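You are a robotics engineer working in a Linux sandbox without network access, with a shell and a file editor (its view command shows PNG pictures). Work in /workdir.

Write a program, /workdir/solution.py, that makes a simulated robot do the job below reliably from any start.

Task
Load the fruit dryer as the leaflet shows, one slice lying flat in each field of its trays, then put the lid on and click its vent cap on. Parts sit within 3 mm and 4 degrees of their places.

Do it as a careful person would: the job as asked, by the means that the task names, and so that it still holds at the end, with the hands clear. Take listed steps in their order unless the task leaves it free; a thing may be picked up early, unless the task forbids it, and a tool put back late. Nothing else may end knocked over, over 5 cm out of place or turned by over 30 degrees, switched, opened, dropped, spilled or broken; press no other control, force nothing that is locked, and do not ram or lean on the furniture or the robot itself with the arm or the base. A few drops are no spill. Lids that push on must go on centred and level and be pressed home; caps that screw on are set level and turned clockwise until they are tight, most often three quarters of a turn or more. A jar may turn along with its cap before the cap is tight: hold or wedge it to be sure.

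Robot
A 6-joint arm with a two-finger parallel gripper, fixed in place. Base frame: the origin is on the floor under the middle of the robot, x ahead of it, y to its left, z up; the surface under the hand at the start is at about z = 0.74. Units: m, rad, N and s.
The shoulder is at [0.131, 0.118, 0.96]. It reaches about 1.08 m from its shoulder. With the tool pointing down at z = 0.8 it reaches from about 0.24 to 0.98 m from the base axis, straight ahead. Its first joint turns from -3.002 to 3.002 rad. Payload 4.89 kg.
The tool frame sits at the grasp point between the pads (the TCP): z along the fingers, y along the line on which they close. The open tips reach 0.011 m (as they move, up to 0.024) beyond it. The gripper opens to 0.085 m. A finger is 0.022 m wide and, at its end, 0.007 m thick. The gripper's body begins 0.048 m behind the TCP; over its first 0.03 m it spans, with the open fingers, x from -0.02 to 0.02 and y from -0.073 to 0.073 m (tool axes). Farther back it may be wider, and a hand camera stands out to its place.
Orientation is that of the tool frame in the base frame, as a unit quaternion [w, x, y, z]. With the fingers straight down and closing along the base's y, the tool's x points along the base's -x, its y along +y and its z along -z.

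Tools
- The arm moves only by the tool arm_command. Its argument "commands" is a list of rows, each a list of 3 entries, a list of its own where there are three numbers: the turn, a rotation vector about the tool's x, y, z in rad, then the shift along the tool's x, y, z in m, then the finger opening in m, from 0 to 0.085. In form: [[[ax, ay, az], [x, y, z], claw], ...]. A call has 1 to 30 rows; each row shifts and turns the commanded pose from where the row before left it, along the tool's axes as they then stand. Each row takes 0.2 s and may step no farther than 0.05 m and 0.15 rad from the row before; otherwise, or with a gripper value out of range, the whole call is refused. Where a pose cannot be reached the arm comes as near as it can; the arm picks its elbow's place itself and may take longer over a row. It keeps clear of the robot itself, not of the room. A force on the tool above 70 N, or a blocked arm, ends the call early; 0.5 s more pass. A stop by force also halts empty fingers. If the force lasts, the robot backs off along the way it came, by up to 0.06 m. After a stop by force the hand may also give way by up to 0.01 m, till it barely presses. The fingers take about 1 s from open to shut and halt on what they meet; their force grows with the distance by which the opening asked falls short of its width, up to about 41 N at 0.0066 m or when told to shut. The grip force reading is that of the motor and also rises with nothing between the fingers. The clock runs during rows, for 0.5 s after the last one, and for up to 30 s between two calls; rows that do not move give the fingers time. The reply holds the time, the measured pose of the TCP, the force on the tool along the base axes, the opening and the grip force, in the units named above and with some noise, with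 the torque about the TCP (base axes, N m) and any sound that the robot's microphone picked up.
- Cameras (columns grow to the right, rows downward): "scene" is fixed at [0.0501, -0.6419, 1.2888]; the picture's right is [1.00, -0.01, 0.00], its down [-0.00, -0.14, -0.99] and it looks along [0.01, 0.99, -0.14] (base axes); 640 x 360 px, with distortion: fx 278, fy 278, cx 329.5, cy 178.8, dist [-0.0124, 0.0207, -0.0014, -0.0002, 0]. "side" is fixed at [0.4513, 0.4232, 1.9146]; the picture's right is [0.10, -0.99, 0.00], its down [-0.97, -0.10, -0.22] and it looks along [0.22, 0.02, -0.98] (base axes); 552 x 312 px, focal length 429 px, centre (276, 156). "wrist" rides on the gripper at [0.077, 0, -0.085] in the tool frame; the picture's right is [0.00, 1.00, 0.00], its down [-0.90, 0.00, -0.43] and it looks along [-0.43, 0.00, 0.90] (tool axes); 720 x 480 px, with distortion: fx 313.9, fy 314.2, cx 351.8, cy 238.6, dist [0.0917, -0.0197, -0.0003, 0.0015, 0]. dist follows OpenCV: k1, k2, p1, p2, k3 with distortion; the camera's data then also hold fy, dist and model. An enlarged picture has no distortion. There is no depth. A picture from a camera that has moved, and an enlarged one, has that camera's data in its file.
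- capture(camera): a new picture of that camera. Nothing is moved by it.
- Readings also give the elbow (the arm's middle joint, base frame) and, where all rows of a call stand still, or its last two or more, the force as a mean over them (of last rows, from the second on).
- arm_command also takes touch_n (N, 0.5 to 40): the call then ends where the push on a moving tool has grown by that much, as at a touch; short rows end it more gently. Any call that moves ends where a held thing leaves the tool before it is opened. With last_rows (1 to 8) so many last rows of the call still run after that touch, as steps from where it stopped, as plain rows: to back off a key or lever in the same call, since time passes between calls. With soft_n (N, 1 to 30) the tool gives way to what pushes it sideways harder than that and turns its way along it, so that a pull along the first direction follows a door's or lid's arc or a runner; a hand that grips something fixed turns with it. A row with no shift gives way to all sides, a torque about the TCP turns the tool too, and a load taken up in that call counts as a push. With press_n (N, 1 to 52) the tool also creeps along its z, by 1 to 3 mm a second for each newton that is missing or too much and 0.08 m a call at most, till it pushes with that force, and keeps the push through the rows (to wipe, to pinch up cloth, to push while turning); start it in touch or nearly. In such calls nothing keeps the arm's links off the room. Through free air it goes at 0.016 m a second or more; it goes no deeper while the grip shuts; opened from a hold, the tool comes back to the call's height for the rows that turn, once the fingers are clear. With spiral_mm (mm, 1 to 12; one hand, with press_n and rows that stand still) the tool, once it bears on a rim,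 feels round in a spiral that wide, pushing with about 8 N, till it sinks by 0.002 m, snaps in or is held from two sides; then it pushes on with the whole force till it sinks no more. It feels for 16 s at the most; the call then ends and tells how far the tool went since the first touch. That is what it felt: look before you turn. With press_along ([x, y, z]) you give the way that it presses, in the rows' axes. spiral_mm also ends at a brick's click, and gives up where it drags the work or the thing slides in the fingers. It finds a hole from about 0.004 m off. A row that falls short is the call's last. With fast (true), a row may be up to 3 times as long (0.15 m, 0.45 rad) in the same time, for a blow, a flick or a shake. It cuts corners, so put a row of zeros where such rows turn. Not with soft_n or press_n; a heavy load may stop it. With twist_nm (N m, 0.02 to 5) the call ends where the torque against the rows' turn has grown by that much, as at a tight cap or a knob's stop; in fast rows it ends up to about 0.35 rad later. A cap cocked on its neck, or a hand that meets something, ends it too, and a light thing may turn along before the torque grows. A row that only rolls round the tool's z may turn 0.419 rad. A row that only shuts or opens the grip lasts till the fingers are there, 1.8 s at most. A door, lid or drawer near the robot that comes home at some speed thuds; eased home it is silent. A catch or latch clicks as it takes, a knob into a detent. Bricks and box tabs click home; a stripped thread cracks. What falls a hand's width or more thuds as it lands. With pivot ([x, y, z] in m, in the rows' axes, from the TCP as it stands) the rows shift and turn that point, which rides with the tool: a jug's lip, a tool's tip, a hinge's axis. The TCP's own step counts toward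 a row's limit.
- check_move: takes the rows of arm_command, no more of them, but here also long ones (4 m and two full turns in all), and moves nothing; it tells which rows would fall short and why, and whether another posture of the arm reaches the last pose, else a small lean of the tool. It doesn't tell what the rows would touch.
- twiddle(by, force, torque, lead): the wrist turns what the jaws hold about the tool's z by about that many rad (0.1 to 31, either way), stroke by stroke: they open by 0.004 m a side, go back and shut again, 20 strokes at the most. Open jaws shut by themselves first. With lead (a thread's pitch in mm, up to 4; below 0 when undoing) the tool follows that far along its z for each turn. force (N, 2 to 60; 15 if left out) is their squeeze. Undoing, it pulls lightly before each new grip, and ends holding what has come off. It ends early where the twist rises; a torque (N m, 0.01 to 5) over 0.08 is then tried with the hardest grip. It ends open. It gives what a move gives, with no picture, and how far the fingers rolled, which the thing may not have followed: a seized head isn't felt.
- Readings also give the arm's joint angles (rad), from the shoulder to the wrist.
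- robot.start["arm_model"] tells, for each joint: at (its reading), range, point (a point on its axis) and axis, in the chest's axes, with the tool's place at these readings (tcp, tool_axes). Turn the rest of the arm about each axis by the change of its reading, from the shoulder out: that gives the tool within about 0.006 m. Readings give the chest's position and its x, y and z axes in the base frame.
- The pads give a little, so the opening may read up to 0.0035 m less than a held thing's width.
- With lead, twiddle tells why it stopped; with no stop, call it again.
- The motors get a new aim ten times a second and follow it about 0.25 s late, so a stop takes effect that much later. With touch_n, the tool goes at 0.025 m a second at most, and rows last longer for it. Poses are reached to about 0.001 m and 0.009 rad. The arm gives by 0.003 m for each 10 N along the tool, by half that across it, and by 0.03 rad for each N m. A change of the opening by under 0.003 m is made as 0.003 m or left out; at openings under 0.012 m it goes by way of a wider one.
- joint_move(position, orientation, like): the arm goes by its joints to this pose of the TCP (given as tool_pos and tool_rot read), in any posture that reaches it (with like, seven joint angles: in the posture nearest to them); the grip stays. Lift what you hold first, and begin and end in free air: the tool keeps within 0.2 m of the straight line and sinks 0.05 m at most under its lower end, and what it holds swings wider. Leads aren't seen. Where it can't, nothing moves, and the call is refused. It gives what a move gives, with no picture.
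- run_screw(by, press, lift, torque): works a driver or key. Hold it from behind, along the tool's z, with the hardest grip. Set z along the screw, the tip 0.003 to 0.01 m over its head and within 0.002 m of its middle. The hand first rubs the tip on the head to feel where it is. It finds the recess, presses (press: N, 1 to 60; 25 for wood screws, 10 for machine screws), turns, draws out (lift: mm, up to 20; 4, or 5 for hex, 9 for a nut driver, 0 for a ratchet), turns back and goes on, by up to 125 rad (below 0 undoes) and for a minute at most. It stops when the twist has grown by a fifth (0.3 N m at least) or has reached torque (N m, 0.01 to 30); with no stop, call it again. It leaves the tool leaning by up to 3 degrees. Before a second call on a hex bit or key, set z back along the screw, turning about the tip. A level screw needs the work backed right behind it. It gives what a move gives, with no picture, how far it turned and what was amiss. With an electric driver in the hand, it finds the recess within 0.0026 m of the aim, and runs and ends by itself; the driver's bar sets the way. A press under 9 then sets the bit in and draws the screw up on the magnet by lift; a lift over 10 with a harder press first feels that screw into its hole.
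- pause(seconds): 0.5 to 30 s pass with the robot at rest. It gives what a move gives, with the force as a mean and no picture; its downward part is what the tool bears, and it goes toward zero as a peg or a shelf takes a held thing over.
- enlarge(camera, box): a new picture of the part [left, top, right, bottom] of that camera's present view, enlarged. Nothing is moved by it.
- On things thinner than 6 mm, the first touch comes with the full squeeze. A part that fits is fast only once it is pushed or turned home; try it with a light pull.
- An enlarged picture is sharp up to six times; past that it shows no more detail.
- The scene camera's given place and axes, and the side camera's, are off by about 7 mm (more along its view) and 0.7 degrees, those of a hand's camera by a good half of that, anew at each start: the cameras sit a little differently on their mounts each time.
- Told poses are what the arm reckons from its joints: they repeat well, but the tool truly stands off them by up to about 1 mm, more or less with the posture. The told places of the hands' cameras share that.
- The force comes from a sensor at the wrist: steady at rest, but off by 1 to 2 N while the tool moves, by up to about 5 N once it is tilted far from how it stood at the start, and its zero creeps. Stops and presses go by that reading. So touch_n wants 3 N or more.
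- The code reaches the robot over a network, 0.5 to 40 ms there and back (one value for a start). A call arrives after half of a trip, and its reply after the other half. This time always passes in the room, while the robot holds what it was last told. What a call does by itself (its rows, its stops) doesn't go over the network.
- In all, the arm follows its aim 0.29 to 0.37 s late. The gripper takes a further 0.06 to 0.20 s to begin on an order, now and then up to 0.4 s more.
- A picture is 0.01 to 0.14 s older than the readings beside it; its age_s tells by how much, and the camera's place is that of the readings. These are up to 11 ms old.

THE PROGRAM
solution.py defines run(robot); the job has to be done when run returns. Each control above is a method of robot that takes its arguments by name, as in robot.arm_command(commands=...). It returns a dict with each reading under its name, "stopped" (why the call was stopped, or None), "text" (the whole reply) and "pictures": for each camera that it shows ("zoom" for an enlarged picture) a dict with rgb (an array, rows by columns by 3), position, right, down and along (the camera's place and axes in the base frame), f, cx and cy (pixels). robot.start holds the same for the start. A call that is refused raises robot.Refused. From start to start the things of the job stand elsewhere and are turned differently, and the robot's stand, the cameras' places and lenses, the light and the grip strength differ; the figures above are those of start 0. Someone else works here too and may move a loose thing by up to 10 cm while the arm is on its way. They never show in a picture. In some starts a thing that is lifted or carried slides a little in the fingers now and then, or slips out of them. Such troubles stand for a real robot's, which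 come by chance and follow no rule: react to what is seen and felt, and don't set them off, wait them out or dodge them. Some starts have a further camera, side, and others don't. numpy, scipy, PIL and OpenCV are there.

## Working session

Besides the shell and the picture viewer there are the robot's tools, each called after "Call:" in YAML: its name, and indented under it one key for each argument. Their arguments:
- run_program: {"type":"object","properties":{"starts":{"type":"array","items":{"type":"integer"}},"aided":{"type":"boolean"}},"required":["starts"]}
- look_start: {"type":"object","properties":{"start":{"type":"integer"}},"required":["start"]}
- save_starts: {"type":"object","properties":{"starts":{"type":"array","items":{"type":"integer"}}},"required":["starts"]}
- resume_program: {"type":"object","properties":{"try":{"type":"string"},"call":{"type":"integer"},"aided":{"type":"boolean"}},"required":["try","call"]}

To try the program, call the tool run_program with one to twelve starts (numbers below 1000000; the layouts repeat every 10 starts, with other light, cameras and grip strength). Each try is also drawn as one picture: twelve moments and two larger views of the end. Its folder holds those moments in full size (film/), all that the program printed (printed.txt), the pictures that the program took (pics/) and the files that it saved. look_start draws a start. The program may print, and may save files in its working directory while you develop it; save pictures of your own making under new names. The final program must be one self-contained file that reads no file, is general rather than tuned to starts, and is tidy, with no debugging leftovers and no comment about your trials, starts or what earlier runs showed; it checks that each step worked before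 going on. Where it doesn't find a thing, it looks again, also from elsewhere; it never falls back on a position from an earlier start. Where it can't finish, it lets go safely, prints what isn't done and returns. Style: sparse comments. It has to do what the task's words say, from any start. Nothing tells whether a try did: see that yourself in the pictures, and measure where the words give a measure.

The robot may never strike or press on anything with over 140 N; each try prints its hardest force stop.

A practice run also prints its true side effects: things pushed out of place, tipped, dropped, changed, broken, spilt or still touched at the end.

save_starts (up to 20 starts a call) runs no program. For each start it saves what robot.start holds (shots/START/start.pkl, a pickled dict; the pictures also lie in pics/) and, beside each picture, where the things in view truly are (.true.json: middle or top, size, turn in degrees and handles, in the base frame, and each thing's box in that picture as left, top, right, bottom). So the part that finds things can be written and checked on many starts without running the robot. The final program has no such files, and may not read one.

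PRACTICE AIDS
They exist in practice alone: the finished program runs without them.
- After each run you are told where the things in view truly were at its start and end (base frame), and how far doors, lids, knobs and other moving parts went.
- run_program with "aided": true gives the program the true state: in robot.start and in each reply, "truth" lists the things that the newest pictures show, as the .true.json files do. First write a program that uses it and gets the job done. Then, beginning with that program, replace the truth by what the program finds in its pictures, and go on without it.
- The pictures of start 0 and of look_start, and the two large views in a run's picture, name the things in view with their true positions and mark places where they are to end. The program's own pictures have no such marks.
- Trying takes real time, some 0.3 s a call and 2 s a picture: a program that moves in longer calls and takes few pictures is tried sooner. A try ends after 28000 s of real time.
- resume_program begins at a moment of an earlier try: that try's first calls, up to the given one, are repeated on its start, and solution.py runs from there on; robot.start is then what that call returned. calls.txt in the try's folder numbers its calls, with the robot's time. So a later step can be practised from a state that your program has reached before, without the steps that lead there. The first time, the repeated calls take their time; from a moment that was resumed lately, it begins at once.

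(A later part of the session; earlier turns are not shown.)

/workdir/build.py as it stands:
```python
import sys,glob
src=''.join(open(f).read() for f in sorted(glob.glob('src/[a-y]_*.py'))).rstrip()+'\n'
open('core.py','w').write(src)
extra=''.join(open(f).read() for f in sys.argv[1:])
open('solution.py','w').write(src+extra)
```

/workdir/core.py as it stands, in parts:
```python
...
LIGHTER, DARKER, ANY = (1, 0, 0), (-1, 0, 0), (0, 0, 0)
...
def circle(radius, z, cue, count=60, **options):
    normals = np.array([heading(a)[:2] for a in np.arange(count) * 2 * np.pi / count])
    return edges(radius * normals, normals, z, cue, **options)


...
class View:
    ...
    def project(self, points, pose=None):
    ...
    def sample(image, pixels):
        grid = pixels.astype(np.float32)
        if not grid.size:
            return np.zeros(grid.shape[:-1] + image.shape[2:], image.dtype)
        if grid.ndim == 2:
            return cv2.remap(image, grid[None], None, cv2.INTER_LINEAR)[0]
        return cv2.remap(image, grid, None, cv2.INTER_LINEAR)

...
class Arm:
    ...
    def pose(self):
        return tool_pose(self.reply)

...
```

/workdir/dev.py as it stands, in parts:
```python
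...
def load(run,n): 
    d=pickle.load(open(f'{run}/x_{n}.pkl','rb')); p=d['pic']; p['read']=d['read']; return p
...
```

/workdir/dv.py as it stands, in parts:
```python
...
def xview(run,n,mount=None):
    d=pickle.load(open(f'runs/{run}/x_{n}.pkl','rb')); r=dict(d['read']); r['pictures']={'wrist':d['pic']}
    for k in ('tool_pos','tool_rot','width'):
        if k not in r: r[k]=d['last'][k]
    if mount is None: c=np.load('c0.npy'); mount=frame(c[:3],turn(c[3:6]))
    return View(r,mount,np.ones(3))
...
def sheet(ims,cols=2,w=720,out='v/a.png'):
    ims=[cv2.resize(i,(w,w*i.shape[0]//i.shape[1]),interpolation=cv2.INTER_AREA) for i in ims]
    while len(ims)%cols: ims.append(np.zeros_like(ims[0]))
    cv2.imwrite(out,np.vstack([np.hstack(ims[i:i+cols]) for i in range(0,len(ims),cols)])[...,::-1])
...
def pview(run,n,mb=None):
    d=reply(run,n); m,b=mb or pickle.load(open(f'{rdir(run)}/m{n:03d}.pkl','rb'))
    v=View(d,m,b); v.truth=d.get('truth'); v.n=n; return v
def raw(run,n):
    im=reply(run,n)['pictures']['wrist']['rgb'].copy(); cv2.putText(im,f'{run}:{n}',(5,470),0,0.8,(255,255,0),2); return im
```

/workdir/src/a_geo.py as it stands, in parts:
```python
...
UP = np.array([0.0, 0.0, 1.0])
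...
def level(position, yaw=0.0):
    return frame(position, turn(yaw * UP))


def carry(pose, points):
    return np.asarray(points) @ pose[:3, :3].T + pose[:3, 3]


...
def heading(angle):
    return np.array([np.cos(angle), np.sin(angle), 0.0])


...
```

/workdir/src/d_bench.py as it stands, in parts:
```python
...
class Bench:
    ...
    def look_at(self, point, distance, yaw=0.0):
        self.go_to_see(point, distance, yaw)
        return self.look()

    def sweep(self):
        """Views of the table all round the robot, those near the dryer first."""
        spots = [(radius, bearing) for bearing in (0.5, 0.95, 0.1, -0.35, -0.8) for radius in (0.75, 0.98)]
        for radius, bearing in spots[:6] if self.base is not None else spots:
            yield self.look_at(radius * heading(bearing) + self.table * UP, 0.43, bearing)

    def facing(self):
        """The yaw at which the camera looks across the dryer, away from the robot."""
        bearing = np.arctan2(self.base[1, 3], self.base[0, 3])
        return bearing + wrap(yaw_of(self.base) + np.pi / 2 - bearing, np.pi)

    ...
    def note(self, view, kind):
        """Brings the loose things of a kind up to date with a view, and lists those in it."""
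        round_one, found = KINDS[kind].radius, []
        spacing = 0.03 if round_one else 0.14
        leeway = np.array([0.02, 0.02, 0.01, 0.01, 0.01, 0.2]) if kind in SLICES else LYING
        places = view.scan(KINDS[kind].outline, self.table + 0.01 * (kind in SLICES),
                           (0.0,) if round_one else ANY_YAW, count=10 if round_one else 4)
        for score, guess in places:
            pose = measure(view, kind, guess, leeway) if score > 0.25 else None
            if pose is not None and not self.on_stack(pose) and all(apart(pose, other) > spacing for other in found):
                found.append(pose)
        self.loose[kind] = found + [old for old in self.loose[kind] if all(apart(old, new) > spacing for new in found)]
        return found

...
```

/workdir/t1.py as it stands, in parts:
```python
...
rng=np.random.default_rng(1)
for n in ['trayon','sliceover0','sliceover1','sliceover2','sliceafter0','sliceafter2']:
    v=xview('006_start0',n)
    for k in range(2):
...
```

Call:
run_program:
  starts: [0,1,2]
  aided: true

```text
start 0: the program ran to its end; ended at 58 s after 28 calls; force stops 0; side effects: none; picture: runs/011_start0/film.png
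truly, at the start (base frame, m): fruit dryer base middle [0.765, 0.45, 0.771], turned -95.0 degrees; drying tray middle [0.564, 0.706, 0.756], turned -89.0 degrees; pineapple ring middle [0.793, 0.259, 0.757], turned -91.0 degrees; pineapple ring middle [0.708, 0.176, 0.757], turned -24.0 degrees; pineapple ring middle [0.54, 0.094, 0.757], turned 43.0 degrees; pineapple ring middle [0.792, 0.091, 0.757], turned 110.0 degrees; pineapple ring middle [0.625, 0.261, 0.757], turned 177.0 degrees; pineapple ring middle [0.54, 0.178, 0.757], turned -116.0 degrees; drying tray middle [0.763, 0.716, 0.756], turned -89.0 degrees; orange slice middle [0.708, 0.092, 0.757], turned -91.0 degrees; orange slice middle [0.541, 0.262, 0.757], turned -24.0 degrees; orange slice middle [0.792, 0.175, 0.757], turned 43.0 degrees; kiwi slice middle [0.709, 0.26, 0.757], turned 110.0 degrees; kiwi slice middle [0.624, 0.093, 0.757], turned 177.0 degrees; kiwi slice middle [0.624, 0.177, 0.757], turned -116.0 degrees; dryer lid middle [0.568, 0.44, 0.758], turned -90.0 degrees
truly, at the end (base frame, m): fruit dryer base middle [0.765, 0.45, 0.771], turned -95.0 degrees; drying tray middle [0.564, 0.706, 0.756], turned -89.0 degrees; pineapple ring middle [0.793, 0.259, 0.757], turned -91.0 degrees; pineapple ring middle [0.708, 0.176, 0.757], turned -24.0 degrees; pineapple ring middle [0.54, 0.094, 0.757], turned 43.0 degrees; pineapple ring middle [0.792, 0.091, 0.757], turned 110.0 degrees; pineapple ring middle [0.625, 0.261, 0.757], turned 177.0 degrees; pineapple ring middle [0.54, 0.178, 0.757], turned -116.0 degrees; drying tray middle [0.763, 0.716, 0.756], turned -89.0 degrees; orange slice middle [0.708, 0.092, 0.757], turned -91.0 degrees; orange slice middle [0.541, 0.262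, 0.757], turned -24.0 degrees; orange slice middle [0.792, 0.175, 0.757], turned 43.0 degrees; kiwi slice middle [0.709, 0.26, 0.757], turned 110.0 degrees; kiwi slice middle [0.624, 0.093, 0.757], turned 177.0 degrees; kiwi slice middle [0.624, 0.177, 0.757], turned -116.0 degrees; dryer lid middle [0.568, 0.44, 0.758], turned -90.0 degrees
mount [-0.0005, 0.0005, -0.0035] [-0.0064, 0.0051, -0.0046] base [0.7690 0.4499 0.7391 y-95.4 t0.0] bal [1.0085, 0.9701, 1.0229]
tray ([0.5631 0.7065 0.7389 y91.4 t0.0] [0.7628 0.7168 0.7390 y91.1 t0.0])
lid ([0.5666 0.4404 0.7390 y89.9 t0.0])
cap ([0.5593 0.8658 0.7390 y0.0 t0.0])
pineapple ([0.7909 0.0914 0.7512 y0.0 t0.1] [0.7079 0.1761 0.7516 y-0.0 t0.1] [0.7929 0.2600 0.7498 y-0.0 t0.2] [0.6249 0.2609 0.7515 y-0.0 t0.1])
orange ([0.7921 0.1758 0.7510 y-0.0 t0.4] [0.7065 0.0918 0.7627 y0.0 t0.1])
kiwi ([0.7093 0.2644 0.7426 y-0.0 t0.0] [0.6227 0.1796 0.7431 y0.0 t0.1] [0.6228 0.0935 0.7481 y0.0 t0.1])
calls {'pic': 14, 'call': 28} real 98 cpu 28

start 1: the program ran to its end; ended at 57 s after 28 calls; force stops 0; side effects: none; picture: runs/011_start1/film.png
truly, at the start (base frame, m): fruit dryer base middle [0.768, 0.44, 0.771], turned -89.0 degrees; drying tray middle [0.554, 0.72, 0.756], turned -89.0 degrees; pineapple ring middle [0.762, 0.258, 0.757], turned -89.0 degrees; pineapple ring middle [0.68, 0.172, 0.757], turned -22.0 degrees; pineapple ring middle [0.515, 0.083, 0.757], turned 45.0 degrees; pineapple ring middle [0.766, 0.09, 0.757], turned 112.0 degrees; pineapple ring middle [0.594, 0.254, 0.757], turned 179.0 degrees; pineapple ring middle [0.512, 0.167, 0.757], turned -114.0 degrees; drying tray middle [0.775, 0.705, 0.756], turned -99.0 degrees; orange slice middle [0.683, 0.088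, 0.757], turned -89.0 degrees; orange slice middle [0.51, 0.251, 0.757], turned -22.0 degrees; orange slice middle [0.764, 0.174, 0.757], turned 45.0 degrees; kiwi slice middle [0.678, 0.256, 0.757], turned 112.0 degrees; kiwi slice middle [0.599, 0.086, 0.757], turned 179.0 degrees; kiwi slice middle [0.596, 0.17, 0.757], turned -114.0 degrees; dryer lid middle [0.568, 0.44, 0.758], turned -90.0 degrees
truly, at the end (base frame, m): fruit dryer base middle [0.768, 0.44, 0.771], turned -89.0 degrees; drying tray middle [0.554, 0.72, 0.756], turned -89.0 degrees; pineapple ring middle [0.762, 0.258, 0.757], turned -89.0 degrees; pineapple ring middle [0.68, 0.172, 0.757], turned -22.0 degrees; pineapple ring middle [0.515, 0.083, 0.757], turned 45.0 degrees; pineapple ring middle [0.766, 0.09, 0.757], turned 112.0 degrees; pineapple ring middle [0.594, 0.254, 0.757], turned 179.0 degrees; pineapple ring middle [0.512, 0.167, 0.757], turned -114.0 degrees; drying tray middle [0.775, 0.705, 0.756], turned -99.0 degrees; orange slice middle [0.683, 0.088, 0.757], turned -89.0 degrees; orange slice middle [0.51, 0.251, 0.757], turned -22.0 degrees; orange slice middle [0.764, 0.174, 0.757], turned 45.0 degrees; kiwi slice middle [0.678, 0.256, 0.757], turned 112.0 degrees; kiwi slice middle [0.599, 0.086, 0.757], turned 179.0 degrees; kiwi slice middle [0.596, 0.17, 0.757], turned -114.0 degrees; dryer lid middle [0.568, 0.44, 0.758], turned -90.0 degrees
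mount [0.0021, -0.0019, 0.0039] [-0.0002, 0.0047, 0.0108] base [0.7733 0.4402 0.7406 y-88.5 t0.0] bal [0.9847, 0.965, 1.0547]
tray ([0.7753 0.7054 0.7402 y80.8 t0.1] [0.5543 0.7203 0.7403 y90.8 t0.0])
lid ([0.5676 0.4411 0.7405 y90.1 t0.1] [0.5515 0.6373 0.7408 y0.1 t0.2])
cap ([0.5720 0.8870 0.7406 y-0.0 t0.0])
pineapple ([0.7663 0.0899 0.7536 y-0.0 t0.1] [0.7620 0.2577 0.7523 y-0.0 t0.1] [0.6803 0.1714 0.7536 y-0.0 t0.2] [0.6823 0.0881 0.7488 y0.0 t0.0] [0.5946 0.2547 0.7589 y-0.0 t0.2])
orange ([0.7639 0.1734 0.7560 y-0.0 t0.5] [0.6825 0.0901 0.7556 y0.0 t0.3])
kiwi ([0.6779 0.2599 0.7438 y0.0 t0.1])
calls {'pic': 14, 'call': 28} real 96 cpu 29

start 2: the program ran to its end; ended at 57 s after 28 calls; force stops 0; side effects: none; picture: runs/011_start2/film.png
truly, at the start (base frame, m): fruit dryer base middle [0.765, 0.456, 0.771], turned -89.0 degrees; drying tray middle [0.565, 0.708, 0.756], turned -95.0 degrees; pineapple ring middle [0.797, 0.253, 0.757], turned -87.0 degrees; pineapple ring middle [0.718, 0.164, 0.757], turned -20.0 degrees; pineapple ring middle [0.556, 0.07, 0.757], turned 47.0 degrees; pineapple ring middle [0.807, 0.085, 0.757], turned 114.0 degrees; pineapple ring middle [0.629, 0.243, 0.757], turned -179.0 degrees; pineapple ring middle [0.551, 0.154, 0.757], turned -112.0 degrees; drying tray middle [0.782, 0.718, 0.756], turned -87.0 degrees; orange slice middle [0.723, 0.08, 0.757], turned -87.0 degrees; orange slice middle [0.546, 0.238, 0.757], turned -20.0 degrees; orange slice middle [0.802, 0.169, 0.757], turned 47.0 degrees; kiwi slice middle [0.713, 0.248, 0.757], turned 114.0 degrees; kiwi slice middle [0.639, 0.075, 0.757], turned -179.0 degrees; kiwi slice middle [0.634, 0.159, 0.757], turned -112.0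 degrees; dryer lid middle [0.568, 0.44, 0.758], turned -90.0 degrees
truly, at the end (base frame, m): fruit dryer base middle [0.765, 0.456, 0.771], turned -89.0 degrees; drying tray middle [0.565, 0.708, 0.756], turned -95.0 degrees; pineapple ring middle [0.797, 0.253, 0.757], turned -87.0 degrees; pineapple ring middle [0.718, 0.164, 0.757], turned -20.0 degrees; pineapple ring middle [0.556, 0.07, 0.757], turned 47.0 degrees; pineapple ring middle [0.807, 0.085, 0.757], turned 114.0 degrees; pineapple ring middle [0.629, 0.243, 0.757], turned -179.0 degrees; pineapple ring middle [0.551, 0.154, 0.757], turned -112.0 degrees; drying tray middle [0.782, 0.718, 0.756], turned -87.0 degrees; orange slice middle [0.723, 0.08, 0.757], turned -87.0 degrees; orange slice middle [0.546, 0.238, 0.757], turned -20.0 degrees; orange slice middle [0.802, 0.169, 0.757], turned 47.0 degrees; kiwi slice middle [0.713, 0.248, 0.757], turned 114.0 degrees; kiwi slice middle [0.639, 0.075, 0.757], turned -179.0 degrees; kiwi slice middle [0.634, 0.159, 0.757], turned -112.0 degrees; dryer lid middle [0.568, 0.44, 0.758], turned -90.0 degrees
mount [0.0041, 0.0003, 0.0004] [-0.011, 0.0024, -0.0026] base [0.7702 0.4557 0.7405 y-88.8 t0.0] bal [0.9721, 0.9764, 1.0559]
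tray ([0.5660 0.7077 0.7404 y84.6 t0.0] [0.7828 0.7176 0.7403 y93.1 t0.0])
lid ([0.5403 0.7523 0.7403 y174.6 t0.0] [0.5682 0.4396 0.7405 y89.9 t0.0])
cap ([0.6043 0.8878 0.7404 y0.0 t0.0])
pineapple ([0.7182 0.1634 0.7520 y-0.0 t0.1] [0.8074 0.0849 0.7503 y-0.0 t0.1] [0.7970 0.2524 0.7514 y0.0 t0.1] [0.6296 0.2422 0.7517 y0.0 t0.1])
orange ([0.8020 0.1688 0.7529 y-0.0 t0.3] [0.7224 0.0796 0.7617 y0.0 t0.0])
kiwi ([0.7141 0.2520 0.7416 y-0.0 t0.2] [0.6337 0.1603 0.7447 y0.0 t0.2] [0.6396 0.0748 0.7503 y-0.0 t0.1])
calls {'pic': 14, 'call': 28} real 97 cpu 29
```

```bash
cd /workdir; python - <<'E'
s=open('src/d_bench.py').read()
a=s.index("        spots = ["); b=s.index("    def facing")
s=s[:a]+'''        spots = [(0.8, 0.5), (0.6, 0.25), (0.62, 0.85), (0.92, 0.9), (0.9, 0.15), (0.62, -0.35), (0.9, -0.35)]
        for radius, bearing in spots if self.base is None else spots[:5]:
            yield self.look_at(radius * heading(bearing) + self.table * UP, 0.42, bearing)

'''+s[b:]
s=s.replace("if score > 0.25 else None","if score > (0.25 if round_one else 0.35) else None")
open('src/d_bench.py','w').write(s)
E
python build.py dbg.py; python -c "import core"
```

```text
(no output)
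```

Call:
run_program:
  starts: [0]
  aided: true

```text
start 0: the program ran to its end; ended at 301 s after 152 calls; force stops 0; side effects: none; picture: runs/012_start0/film.png
truly, at the start (base frame, m): fruit dryer base middle [0.765, 0.45, 0.771], turned -95.0 degrees; drying tray middle [0.564, 0.706, 0.756], turned -89.0 degrees; pineapple ring middle [0.793, 0.259, 0.757], turned -91.0 degrees; pineapple ring middle [0.708, 0.176, 0.757], turned -24.0 degrees; pineapple ring middle [0.54, 0.094, 0.757], turned 43.0 degrees; pineapple ring middle [0.792, 0.091, 0.757], turned 110.0 degrees; pineapple ring middle [0.625, 0.261, 0.757], turned 177.0 degrees; pineapple ring middle [0.54, 0.178, 0.757], turned -116.0 degrees; drying tray middle [0.763, 0.716, 0.756], turned -89.0 degrees; orange slice middle [0.708, 0.092, 0.757], turned -91.0 degrees; orange slice middle [0.541, 0.262, 0.757], turned -24.0 degrees; orange slice middle [0.792, 0.175, 0.757], turned 43.0 degrees; kiwi slice middle [0.709, 0.26, 0.757], turned 110.0 degrees; kiwi slice middle [0.624, 0.093, 0.757], turned 177.0 degrees; kiwi slice middle [0.624, 0.177, 0.757], turned -116.0 degrees; dryer lid middle [0.568, 0.44, 0.758], turned -90.0 degrees
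truly, at the end (base frame, m): fruit dryer base middle [0.765, 0.45, 0.771], turned -95.0 degrees; drying tray middle [0.769, 0.449, 0.814], turned -95.0 degrees; pineapple ring middle [0.793, 0.259, 0.757], turned -91.0 degrees; pineapple ring middle [0.708, 0.176, 0.757], turned -24.0 degrees; pineapple ring middle [0.54, 0.094, 0.757], turned 54.0 degrees; pineapple ring middle [0.792, 0.091, 0.757], turned 110.0 degrees; pineapple ring middle [0.625, 0.261, 0.757], turned 177.0 degrees; pineapple ring middle [0.54, 0.178, 0.757], turned -116.0 degrees; drying tray middle [0.763, 0.716, 0.756], turned -89.0 degrees; orange slice middle [0.708, 0.092, 0.757], turned -91.0 degrees; orange slice middle [0.541, 0.262, 0.757], turned -24.0 degrees; orange slice middle [0.792, 0.175, 0.757], turned 43.0 degrees; kiwi slice middle [0.709, 0.26, 0.757], turned 110.0 degrees; kiwi slice middle [0.624, 0.093, 0.757], turned 177.0 degrees; kiwi slice middle [0.624, 0.177, 0.757], turned -116.0 degrees; dryer lid middle [0.568, 0.44, 0.758], turned -90.0 degrees
trying again: the pineapple caught on something
trying again: the pineapple caught on something
trying again: the pineapple caught on something
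trying again: the pineapple caught on something
trying again: the pineapple caught on something
trying again: the pineapple caught on something
Not done (it went wrong too often): fill tray 1, set tray 2, fill tray 2, put the lid on, put the cap on, click the cap home
calls {'pic': 35, 'call': 152} real 391 cpu 27
```

```bash
cd /workdir; awk '/> stack_up/,0' runs/012_start0/log.txt | cut -c1-210 | head -100
```

```text
> stack_up  tray
  > view_stack 
    #27 t58.7 n9 [0.8127, 0.4456, 0.9497] F [-0.1, -0.1, -0.1] w 0.0851 0.1
    #28 PIC 14
    > follow_stack  V14
      fit V14 688 [0.7690 0.4498 0.7393 y-95.4 t0.0] -> [0.7688 0.4499 0.7392 y-95.4 t0.0] sup 1.00 sp 0.11
    < follow_stack = True
  < view_stack = V14
  > hint  tray
  < hint = [0.5636 0.7065 0.7391 y91.4 t0.0]
  > choose_grasp  tray [0.5636 0.7065 0.7391 y91.4 t0.0] 
  < choose_grasp = (1.5950 0.0000)
  > take  tray [0.5636 0.7065 0.7391 y91.4 t0.0] 
    > choose_grasp  tray [0.5636 0.7065 0.7391 y91.4 t0.0] 
    < choose_grasp = (1.5950 0.0000)
    #29 t62.3 n14 [0.5631, 0.7068, 0.875] F [0.3, -0.1, -0.7] w 0.0293 0.0
    #30 PIC 15
    fit V15 1134 [0.5636 0.7065 0.7391 y91.4 t0.0] -> [0.5633 0.7061 0.7389 y91.4 t0.2] sup 1.00 sp 0.08
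    #31 t63.8 n3 [0.5631, 0.7058, 0.7986] F [0.1, -0.1, -0.4] w 0.0293 0.0
      #32 t65.5 n5 [0.5628, 0.7057, 0.7818] F [0.1, -0.2, 0.1] w 0.0293 0.0
      #33 t67.2 n5 [0.5629, 0.7055, 0.7741] F [0.1, -0.3, 0.0] w 0.0293 0.1
    < lower  [0.5633 0.7061 0.7744 y-88.6 t180.0] = -0.0003
    #34 t69.1 n1 [0.5629, 0.7055, 0.7741] F [0.4, -0.6, 1.4] w 0.0049 38.7
  > carry_to  [0.7688 0.4499 0.7973 y84.6 t0.0]
    #35 t72.2 n12 [0.7679, 0.4489, 0.8525] F [-0.2, 0.2, -1.8] w 0.0049 39.1
  > check_hold 
    #36 PIC 16
    fit V16 1134 [0.7684 0.4495 0.8173 y84.5 t0.1] -> [0.7683 0.4494 0.8175 y84.5 t0.1] sup 0.94 sp 0.06
  < check_hold = V16
  > set_down  [0.7688 0.4499 0.7973 y84.6 t0.0]
      #37 t73.9 n4 [0.7678, 0.449, 0.8391] F [-0.1, -0.5, -1.2] w 0.0049 39.0
      #38 t76.7 n12 [0.7682, 0.4489, 0.8321] F [0.5, -0.7, -0.1] w 0.0049 39.2 stopped in row 11: the force on the tool changed by as much as was asked; the commanded pose now lies on the r
    < lower  [0.7683 0.4494 0.8323 y-95.3 t179.9] 0.0040 = -0.0002
    #39 t78.0 n1 [0.7682, 0.4489, 0.8322] F [0.1, -0.3, 0.1] w 0.0186 0.0
    #40 t79.7 n5 [0.768, 0.449, 0.8666] F [0.0, -0.2, -0.4] w 0.0186 0.1
  > view_stack 
    #41 t83.5 n15 [0.8045, 0.4463, 0.9802] F [0.2, 0.0, 0.1] w 0.0186 0.1
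    #42 PIC 17
    > follow_stack  V17
      fit V17 1134 [0.7688 0.4499 0.7973 y-95.4 t0.0] -> [0.7681 0.4497 0.7972 y-95.4 t0.0] sup 0.81 sp 0.14
    < follow_stack = True
  < view_stack = V17
  fit V17 1134 [0.7681 0.4497 0.7973 y-95.4 t0.0] -> [0.7681 0.4497 0.7972 y-95.4 t0.2] sup 0.81 sp 0.15
> fill  
  > view_stack 
    #43 t84.7 n2 [0.8045, 0.4463, 0.9802] F [0.1, -0.2, -0.4] w 0.0186 0.0
    #44 PIC 18
    > follow_stack  V18
      fit V18 1134 [0.7681 0.4497 0.7973 y-95.4 t0.0] -> [0.7681 0.4497 0.7972 y-95.4 t0.0] sup 0.82 sp 0.14
    < follow_stack = True
  < view_stack = V18
  > slices_in_tray  V18
  < slices_in_tray = ()
  > lay  pineapple (-0.0740 0.0390)
    > hint  pineapple
    < hint = [0.5389 0.0945 0.7559 y-0.0 t0.2]
    > take  pineapple [0.5389 0.0945 0.7559 y-0.0 t0.2] ((0.6909 0.0800) (0.4409 0.0800) (0.9409 0.0800) (0.1909 0.0800) (1.1909 0.0800) (-0.0591 0.0800) (1.4409 0.0800) (-0.3091 0.0800) (1.6909 0.0800) (-0.559
      > choose_grasp  pineapple [0.5389 0.0945 0.7559 y-0.0 t0.2] ((0.6909 0.0800) (0.4409 0.0800) (0.9409 0.0800) (0.1909 0.0800) (1.1909 0.0800) (-0.0591 0.0800) (1.4409 0.0800) (-0.3091 0.0800) (1.6909 0.080
      < choose_grasp = (0.6909 0.0800)
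      #45 t88.6 n15 [0.5378, 0.0943, 0.8265] F [-0.7, -0.1, 0.1] w 0.0699 0.0
      #46 PIC 19
      fit V19 120 [0.5389 0.0945 0.7559 y-0.0 t0.2] -> [0.5385 0.0936 0.7521 y0.0 t0.2] sup 0.97 sp 0.21
      #47 t89.8 n2 [0.538, 0.0929, 0.7989] F [-0.2, -0.4, -0.3] w 0.0699 0.0
        #48 t91.5 n5 [0.5379, 0.0929, 0.7799] F [-0.3, -0.3, 0.3] w 0.0699 0.1
        #49 t93.2 n5 [0.5372, 0.0928, 0.7733] F [-0.1, -0.3, 0.2] w 0.0699 0.0
      < lower  [0.5375 0.0928 0.7739 y-140.4 t175.4] = -0.0006
      #50 t95.2 n1 [0.5372, 0.0928, 0.7736] F [0.1, -0.4, -0.3] w 0.0559 15.2
    > carry_to  [0.8139 0.5197 0.8063 y39.6 t0.0]
      #51 t99.2 n16 [0.8133, 0.5188, 0.8631] F [-0.6, -0.4, -0.6] w 0.0559 13.5
    > check_hold 
      #52 PIC 20
      fit V20 120 [0.8146 0.5196 0.8416 y39.6 t0.0] -> [0.8153 0.5199 0.8383 y39.6 t9.0] sup 0.92 sp 0.42
    < check_hold = V20
    > follow_stack  V20
      fit V20 1134 [0.7681 0.4497 0.7973 y-95.4 t0.0] -> [0.7688 0.4496 0.7973 y-95.4 t0.1] sup 0.78 sp 0.07
    < follow_stack = True
    > set_down  [0.8146 0.5196 0.8063 y39.6 t0.0]
        #53 t101.0 n7 [0.8131, 0.5182, 0.8476] F [0.1, -0.2, -0.4] w 0.0559 13.1 out of reach, approached as far as the arm can: row 5 (row 5: joint 3 at its end (1 is at the shoulder); short
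      < lower  [0.8158 0.5207 0.8311 y-140.3 t175.5] 0.0040 = 0.0165
    ! set_down Mishap('the pineapple caught on something')
  ! lay Mishap('the pineapple caught on something')
! fill Mishap('the pineapple caught on something')
> let_go 
  > carry_to  [0.5385 0.0936 0.7521 y39.6 t0.0]
    #54 t104.6 n14 [0.5382, 0.0956, 0.8683] F [0.0, 0.0, -0.7] w 0.0559 14.3
  > set_down  [0.5385 0.0936 0.7521 y39.6 t0.0] 0.0200
      #55 t108.9 n18 [0.539, 0.0951, 0.7847] F [-0.2, -0.3, -0.4] w 0.0559 13.4
      #56 t112.2 n29 [0.5393, 0.0947, 0.7745] F [0.4, 0.0, 0.0] w 0.0559 13.7 stopped in row 14: the force on the tool changed by as much as was asked; the commanded pose now lies on the r
    < lower  [0.5397 0.0948 0.7770 y-140.3 t175.5] 0.0200 = -0.0025
    #57 t114.1 n1 [0.5393, 0.0947, 0.7745] F [0.5, -0.6, 0.2] w 0.06 0.1
    #58 t115.8 n5 [0.5395, 0.0947, 0.8096] F [0.6, -0.4, -0.7] w 0.0604 0.1
  #59 t117.5 n5 [0.5394, 0.0952, 0.8854] F [-0.1, -0.6, -0.6] w 0.0604 0.0
  #60 t118.8 n1 [0.5395, 0.0952, 0.8854] F [0.1, -0.2, -0.7] w 0.0851 0.1
> fill  
  > view_stack 
    #61 t122.0 n12 [0.807, 0.4452, 0.9798] F [-0.3, -0.4, -0.3] w 0.0851 0.1
    #62 PIC 21
    > follow_stack  V21
      fit V21 1134 [0.7688 0.4496 0.7973 y-95.4 t0.0] -> [0.7680 0.4497 0.7970 y-95.4 t0.0] sup 0.81 sp 0.14
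    < follow_stack = True
```

```bash
cd /workdir; ls -l --time-style=full-iso runs/011_start*/p001.pkl runs/011_start*/p014.pkl runs/012_start0/p001.pkl runs/012_start0/p013.pkl runs/012_start0/p035.pkl runs/01[12]_start*/film.png; cat > t3.py <<'E'
from dv import *
def crop(v,P,x0,y0,lines,w=240,h=160,g=1.3,W=900):
    k=W/w
    im=np.clip(v.rgb*255*g,0,255).astype(np.uint8)[y0:y0+h,x0:x0+w]
    im=cv2.resize(im,None,fx=k,fy=k,interpolation=cv2.INTER_CUBIC)
    for (m,c) in lines:
        for p in v.project(carry(P,m[:,:3])): cv2.circle(im,tuple(((p-(x0,y0)+.5)*k-.5).round().astype(int)),2,c,-1)
    return im
if __name__=='__main__':
    L=[(circle(.029,.01,ANY,30),(255,0,0)),(circle(.029,0,ANY,30),(0,0,255))]
    a=crop(pview(12,20),level((0.8146,0.5196,0.8416)),220,210,L,270,180)
    v=pview(12,19); P=level((0.5385,0.0936,0.7521)); x,y=v.project(P[:3,3]).astype(int)
    b=crop(v,P,x-135,y-90,L,270,180)
    sheet([a,b,raw(12,17),raw(12,20)],2,900)
E
python t3.py
```

```text
-rw-r--r-- 1 agent agent 1229839 1970-01-01 00:00:00.000000000 +0000 runs/011_start0/film.png
-rw-r--r-- 1 agent agent  553853 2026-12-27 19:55:58.720773004 +0000 runs/011_start0/p001.pkl
-rw-r--r-- 1 agent agent  451081 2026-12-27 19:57:27.713888401 +0000 runs/011_start0/p014.pkl
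-rw-r--r-- 1 agent agent 1312660 1970-01-01 00:00:00.000000000 +0000 runs/011_start1/film.png
-rw-r--r-- 1 agent agent  595140 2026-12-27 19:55:57.514590616 +0000 runs/011_start1/p001.pkl
-rw-r--r-- 1 agent agent  517639 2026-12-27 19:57:25.248945658 +0000 runs/011_start1/p014.pkl
-rw-r--r-- 1 agent agent 1317241 1970-01-01 00:00:00.000000000 +0000 runs/011_start2/film.png
-rw-r--r-- 1 agent agent  591576 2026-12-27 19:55:57.838628277 +0000 runs/011_start2/p001.pkl
-rw-r--r-- 1 agent agent  539777 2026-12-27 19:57:27.944776767 +0000 runs/011_start2/p014.pkl
-rw-r--r-- 1 agent agent 1383397 1970-01-01 00:00:00.000000000 +0000 runs/012_start0/film.png
-rw-r--r-- 1 agent agent  563560 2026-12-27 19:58:28.704779330 +0000 runs/012_start0/p001.pkl
-rw-r--r-- 1 agent agent  467944 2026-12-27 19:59:34.351080269 +0000 runs/012_start0/p013.pkl
-rw-r--r-- 1 agent agent  578160 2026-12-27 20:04:26.120602429 +0000 runs/012_start0/p035.pkl
```

View /workdir/v/a.png

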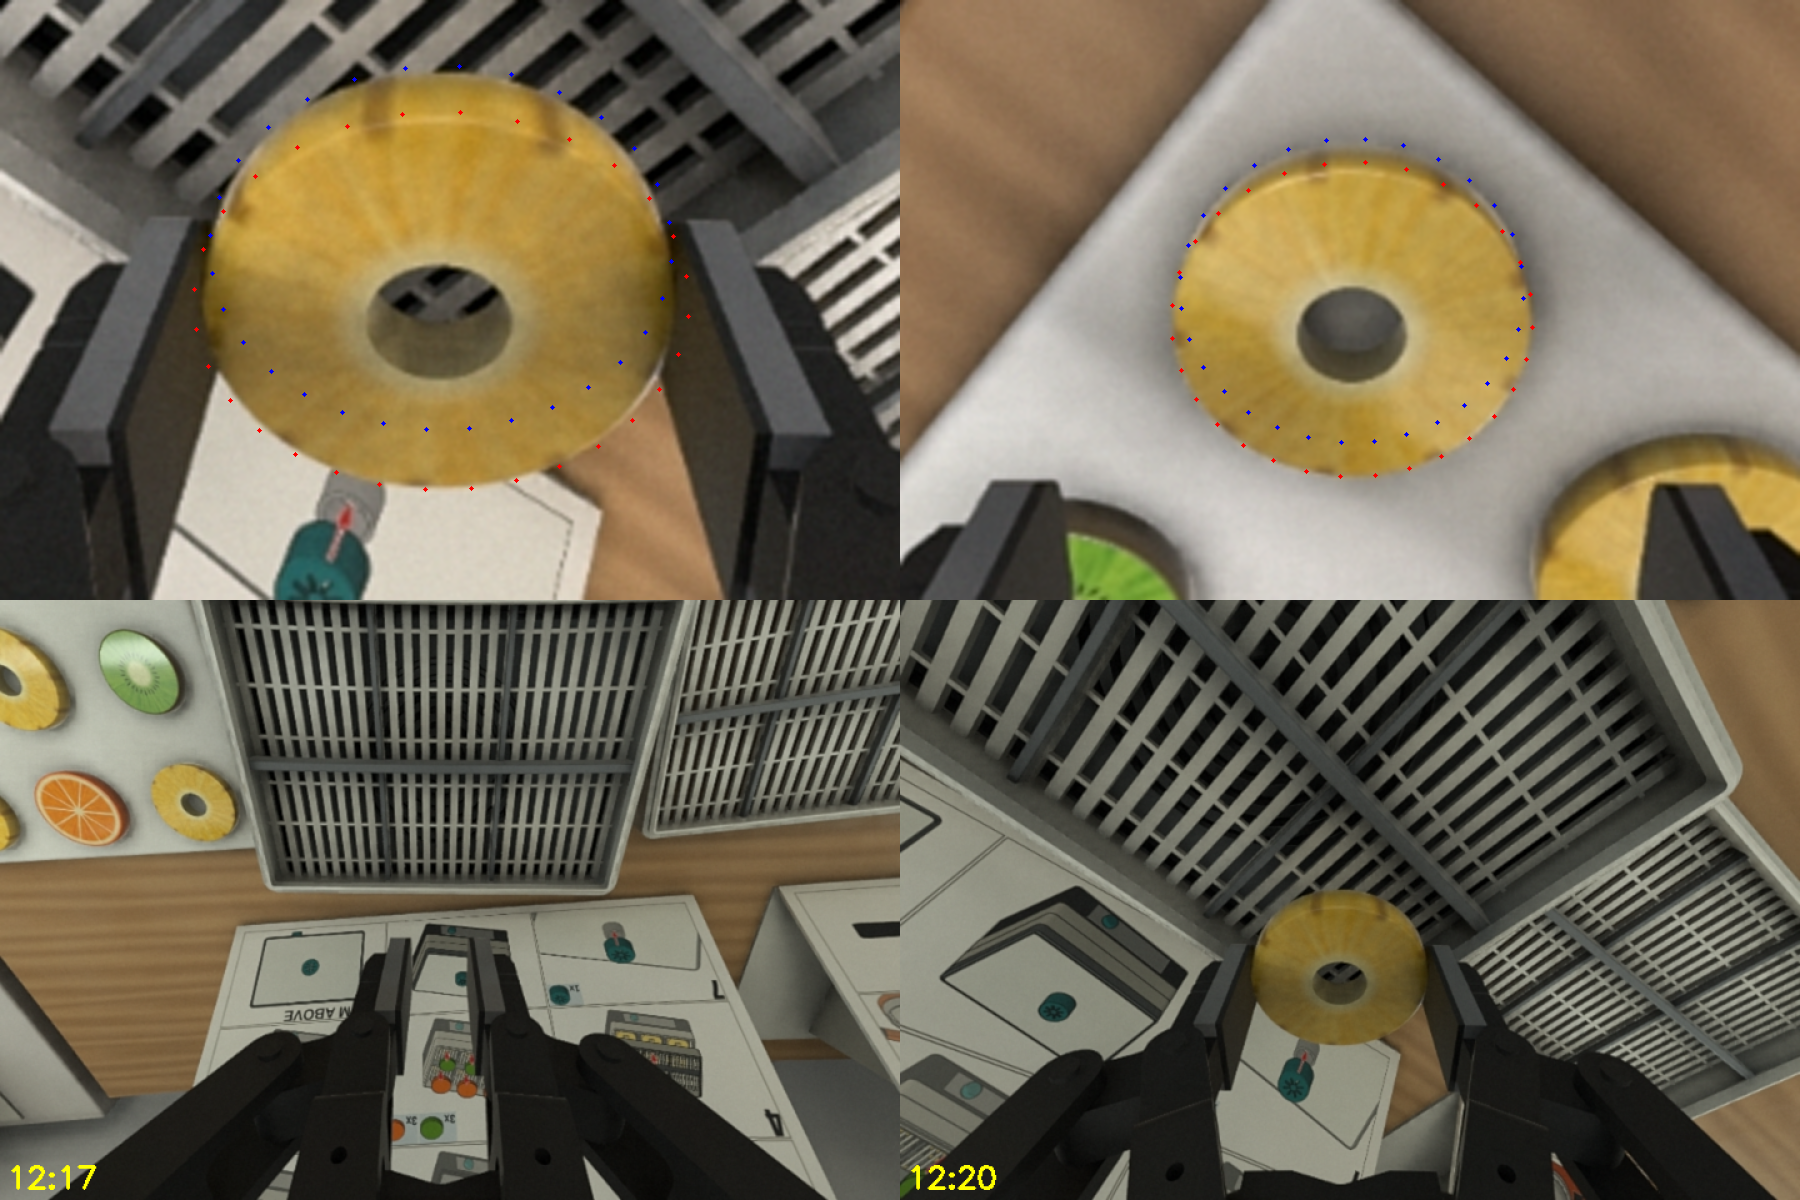

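```bash
cd /workdir; cat > t4.py <<'E'
from dv import *
import matplotlib; matplotlib.use('Agg'); import matplotlib.pyplot as plt
mb=pickle.load(open('runs/012_start0/m019.pkl','rb'))
v=xview('003_start0','board',mb[0]); print(v.pose[:3,3])
v2=xview('006_start0','sliceover0',mb[0]); v3=xview('006_start0','sliceheld1',mb[0]); v4=pview(12,19)
items=[('pine',v4,(0.540,0.094)),('pine',v,(0.708,0.176)),('or',v,(0.708,0.092)),('or',v,(0.792,0.175)),('or',v3,(0.708,0.092)),('kiwi',v,(0.624,0.177)),('kiwi',v2,(0.709,0.26)),('kiwi',v3,(0.624,0.177))]
fig,ax=plt.subplots(2,4,figsize=(18,9))
for a,(n,w,p) in zip(ax.ravel(),items):
    s=np.arange(-.04,.04,.0002); x,y=np.meshgrid(p[0]+s,p[1]+s)
    im=w.sample(w.rgb,w.project(np.dstack([x,y,np.full_like(x,.762)])))
    a.imshow(np.clip(im*1.3,0,1),extent=(-40,40,40,-40)); a.set_title(n+str((w.pose[:3,3]-[*p,.762]).round(3)))
    for r in (10,20,25,28): a.add_patch(plt.Circle((0,0),r,fill=False,lw=.4,color='b'))
plt.tight_layout(); plt.savefig('v/a.png',dpi=100)
E
python t4.py
```

```text
Traceback (most recent call last):
  File "/workdir/t4.py", line 2, in <module>
    import matplotlib; matplotlib.use('Agg'); import matplotlib.pyplot as plt
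    ^^^^^^^^^^^^^^^^^
ModuleNotFoundError: No module named 'matplotlib'
```

View /workdir/v/a.png

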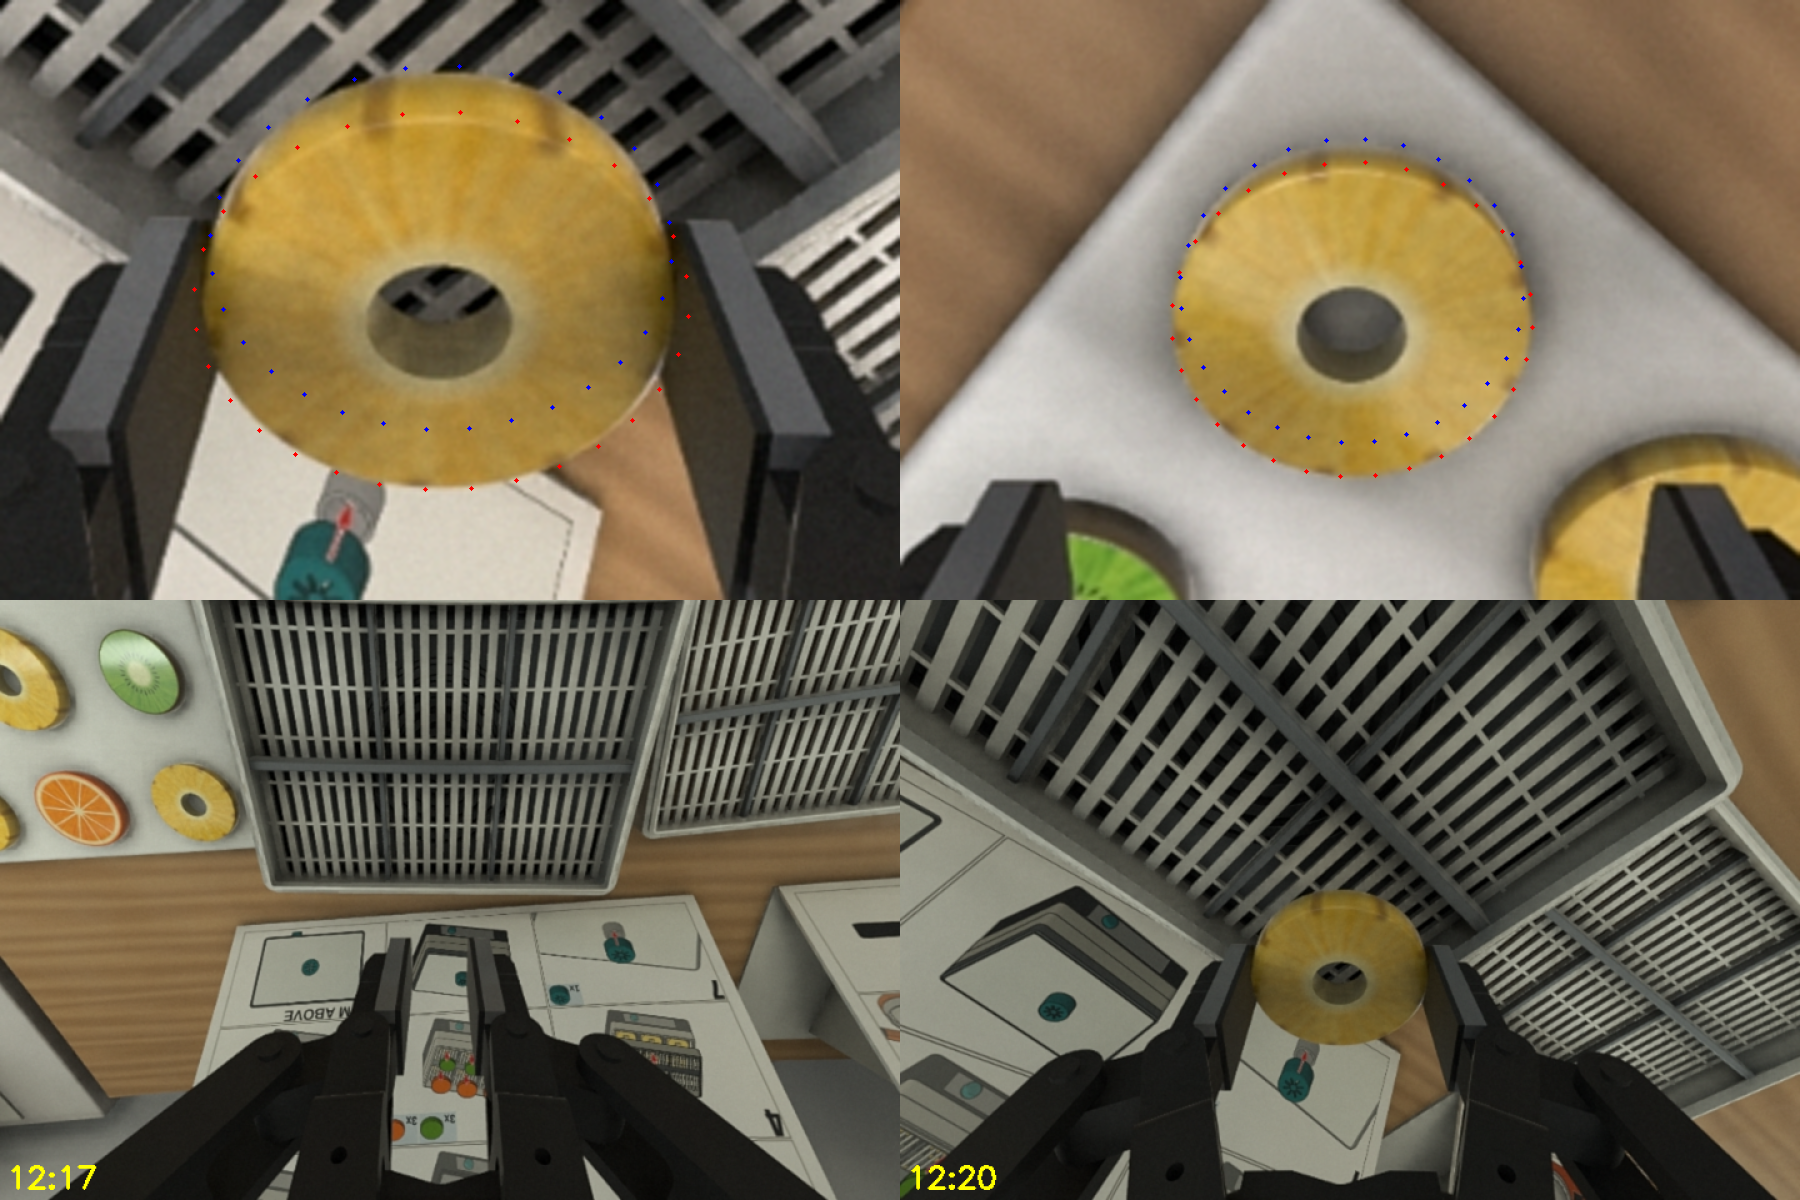

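```bash
cd /workdir; cat > t4.py <<'E'
from dv import *
mb=pickle.load(open('runs/012_start0/m019.pkl','rb'))
v=xview('003_start0','board',mb[0]); print(v.pose[:3,3])
v2=xview('006_start0','sliceover0',mb[0]); v3=xview('006_start0','sliceheld1',mb[0]); v4=pview(12,19)
items=[('pine',v4,(0.539,0.0937)),('pine',v,(0.708,0.176)),('or',v,(0.708,0.092)),('or',v,(0.792,0.175)),('or',v3,(0.708,0.092)),('kiwi',v,(0.624,0.177)),('kiwi',v2,(0.709,0.26)),('kiwi',v3,(0.624,0.177))]
ims=[]
for n,w,p in items:
    s=np.arange(-.04,.04,.0002); x,y=np.meshgrid(p[0]+s,p[1]+s)
    im=(np.clip(w.sample(w.rgb,w.project(np.dstack([x,y,np.full_like(x,.762)])))*1.3,0,1)*255).astype(np.uint8)
    for r in (10,20,25,28):
        for a in np.arange(0,6.28,.26): cv2.circle(im,(int(200+5*r*np.cos(a)),int(200+5*r*np.sin(a))),1,(0,0,255),-1)
    cv2.putText(im,str((w.pose[:3,3]-[*p,.762]).round(3)),(5,15),0,.5,(0,0,0),1); ims.append(im)
sheet(ims,4,400)
E
python t4.py
```

```text
[0.519  0.1705 1.0083]
```

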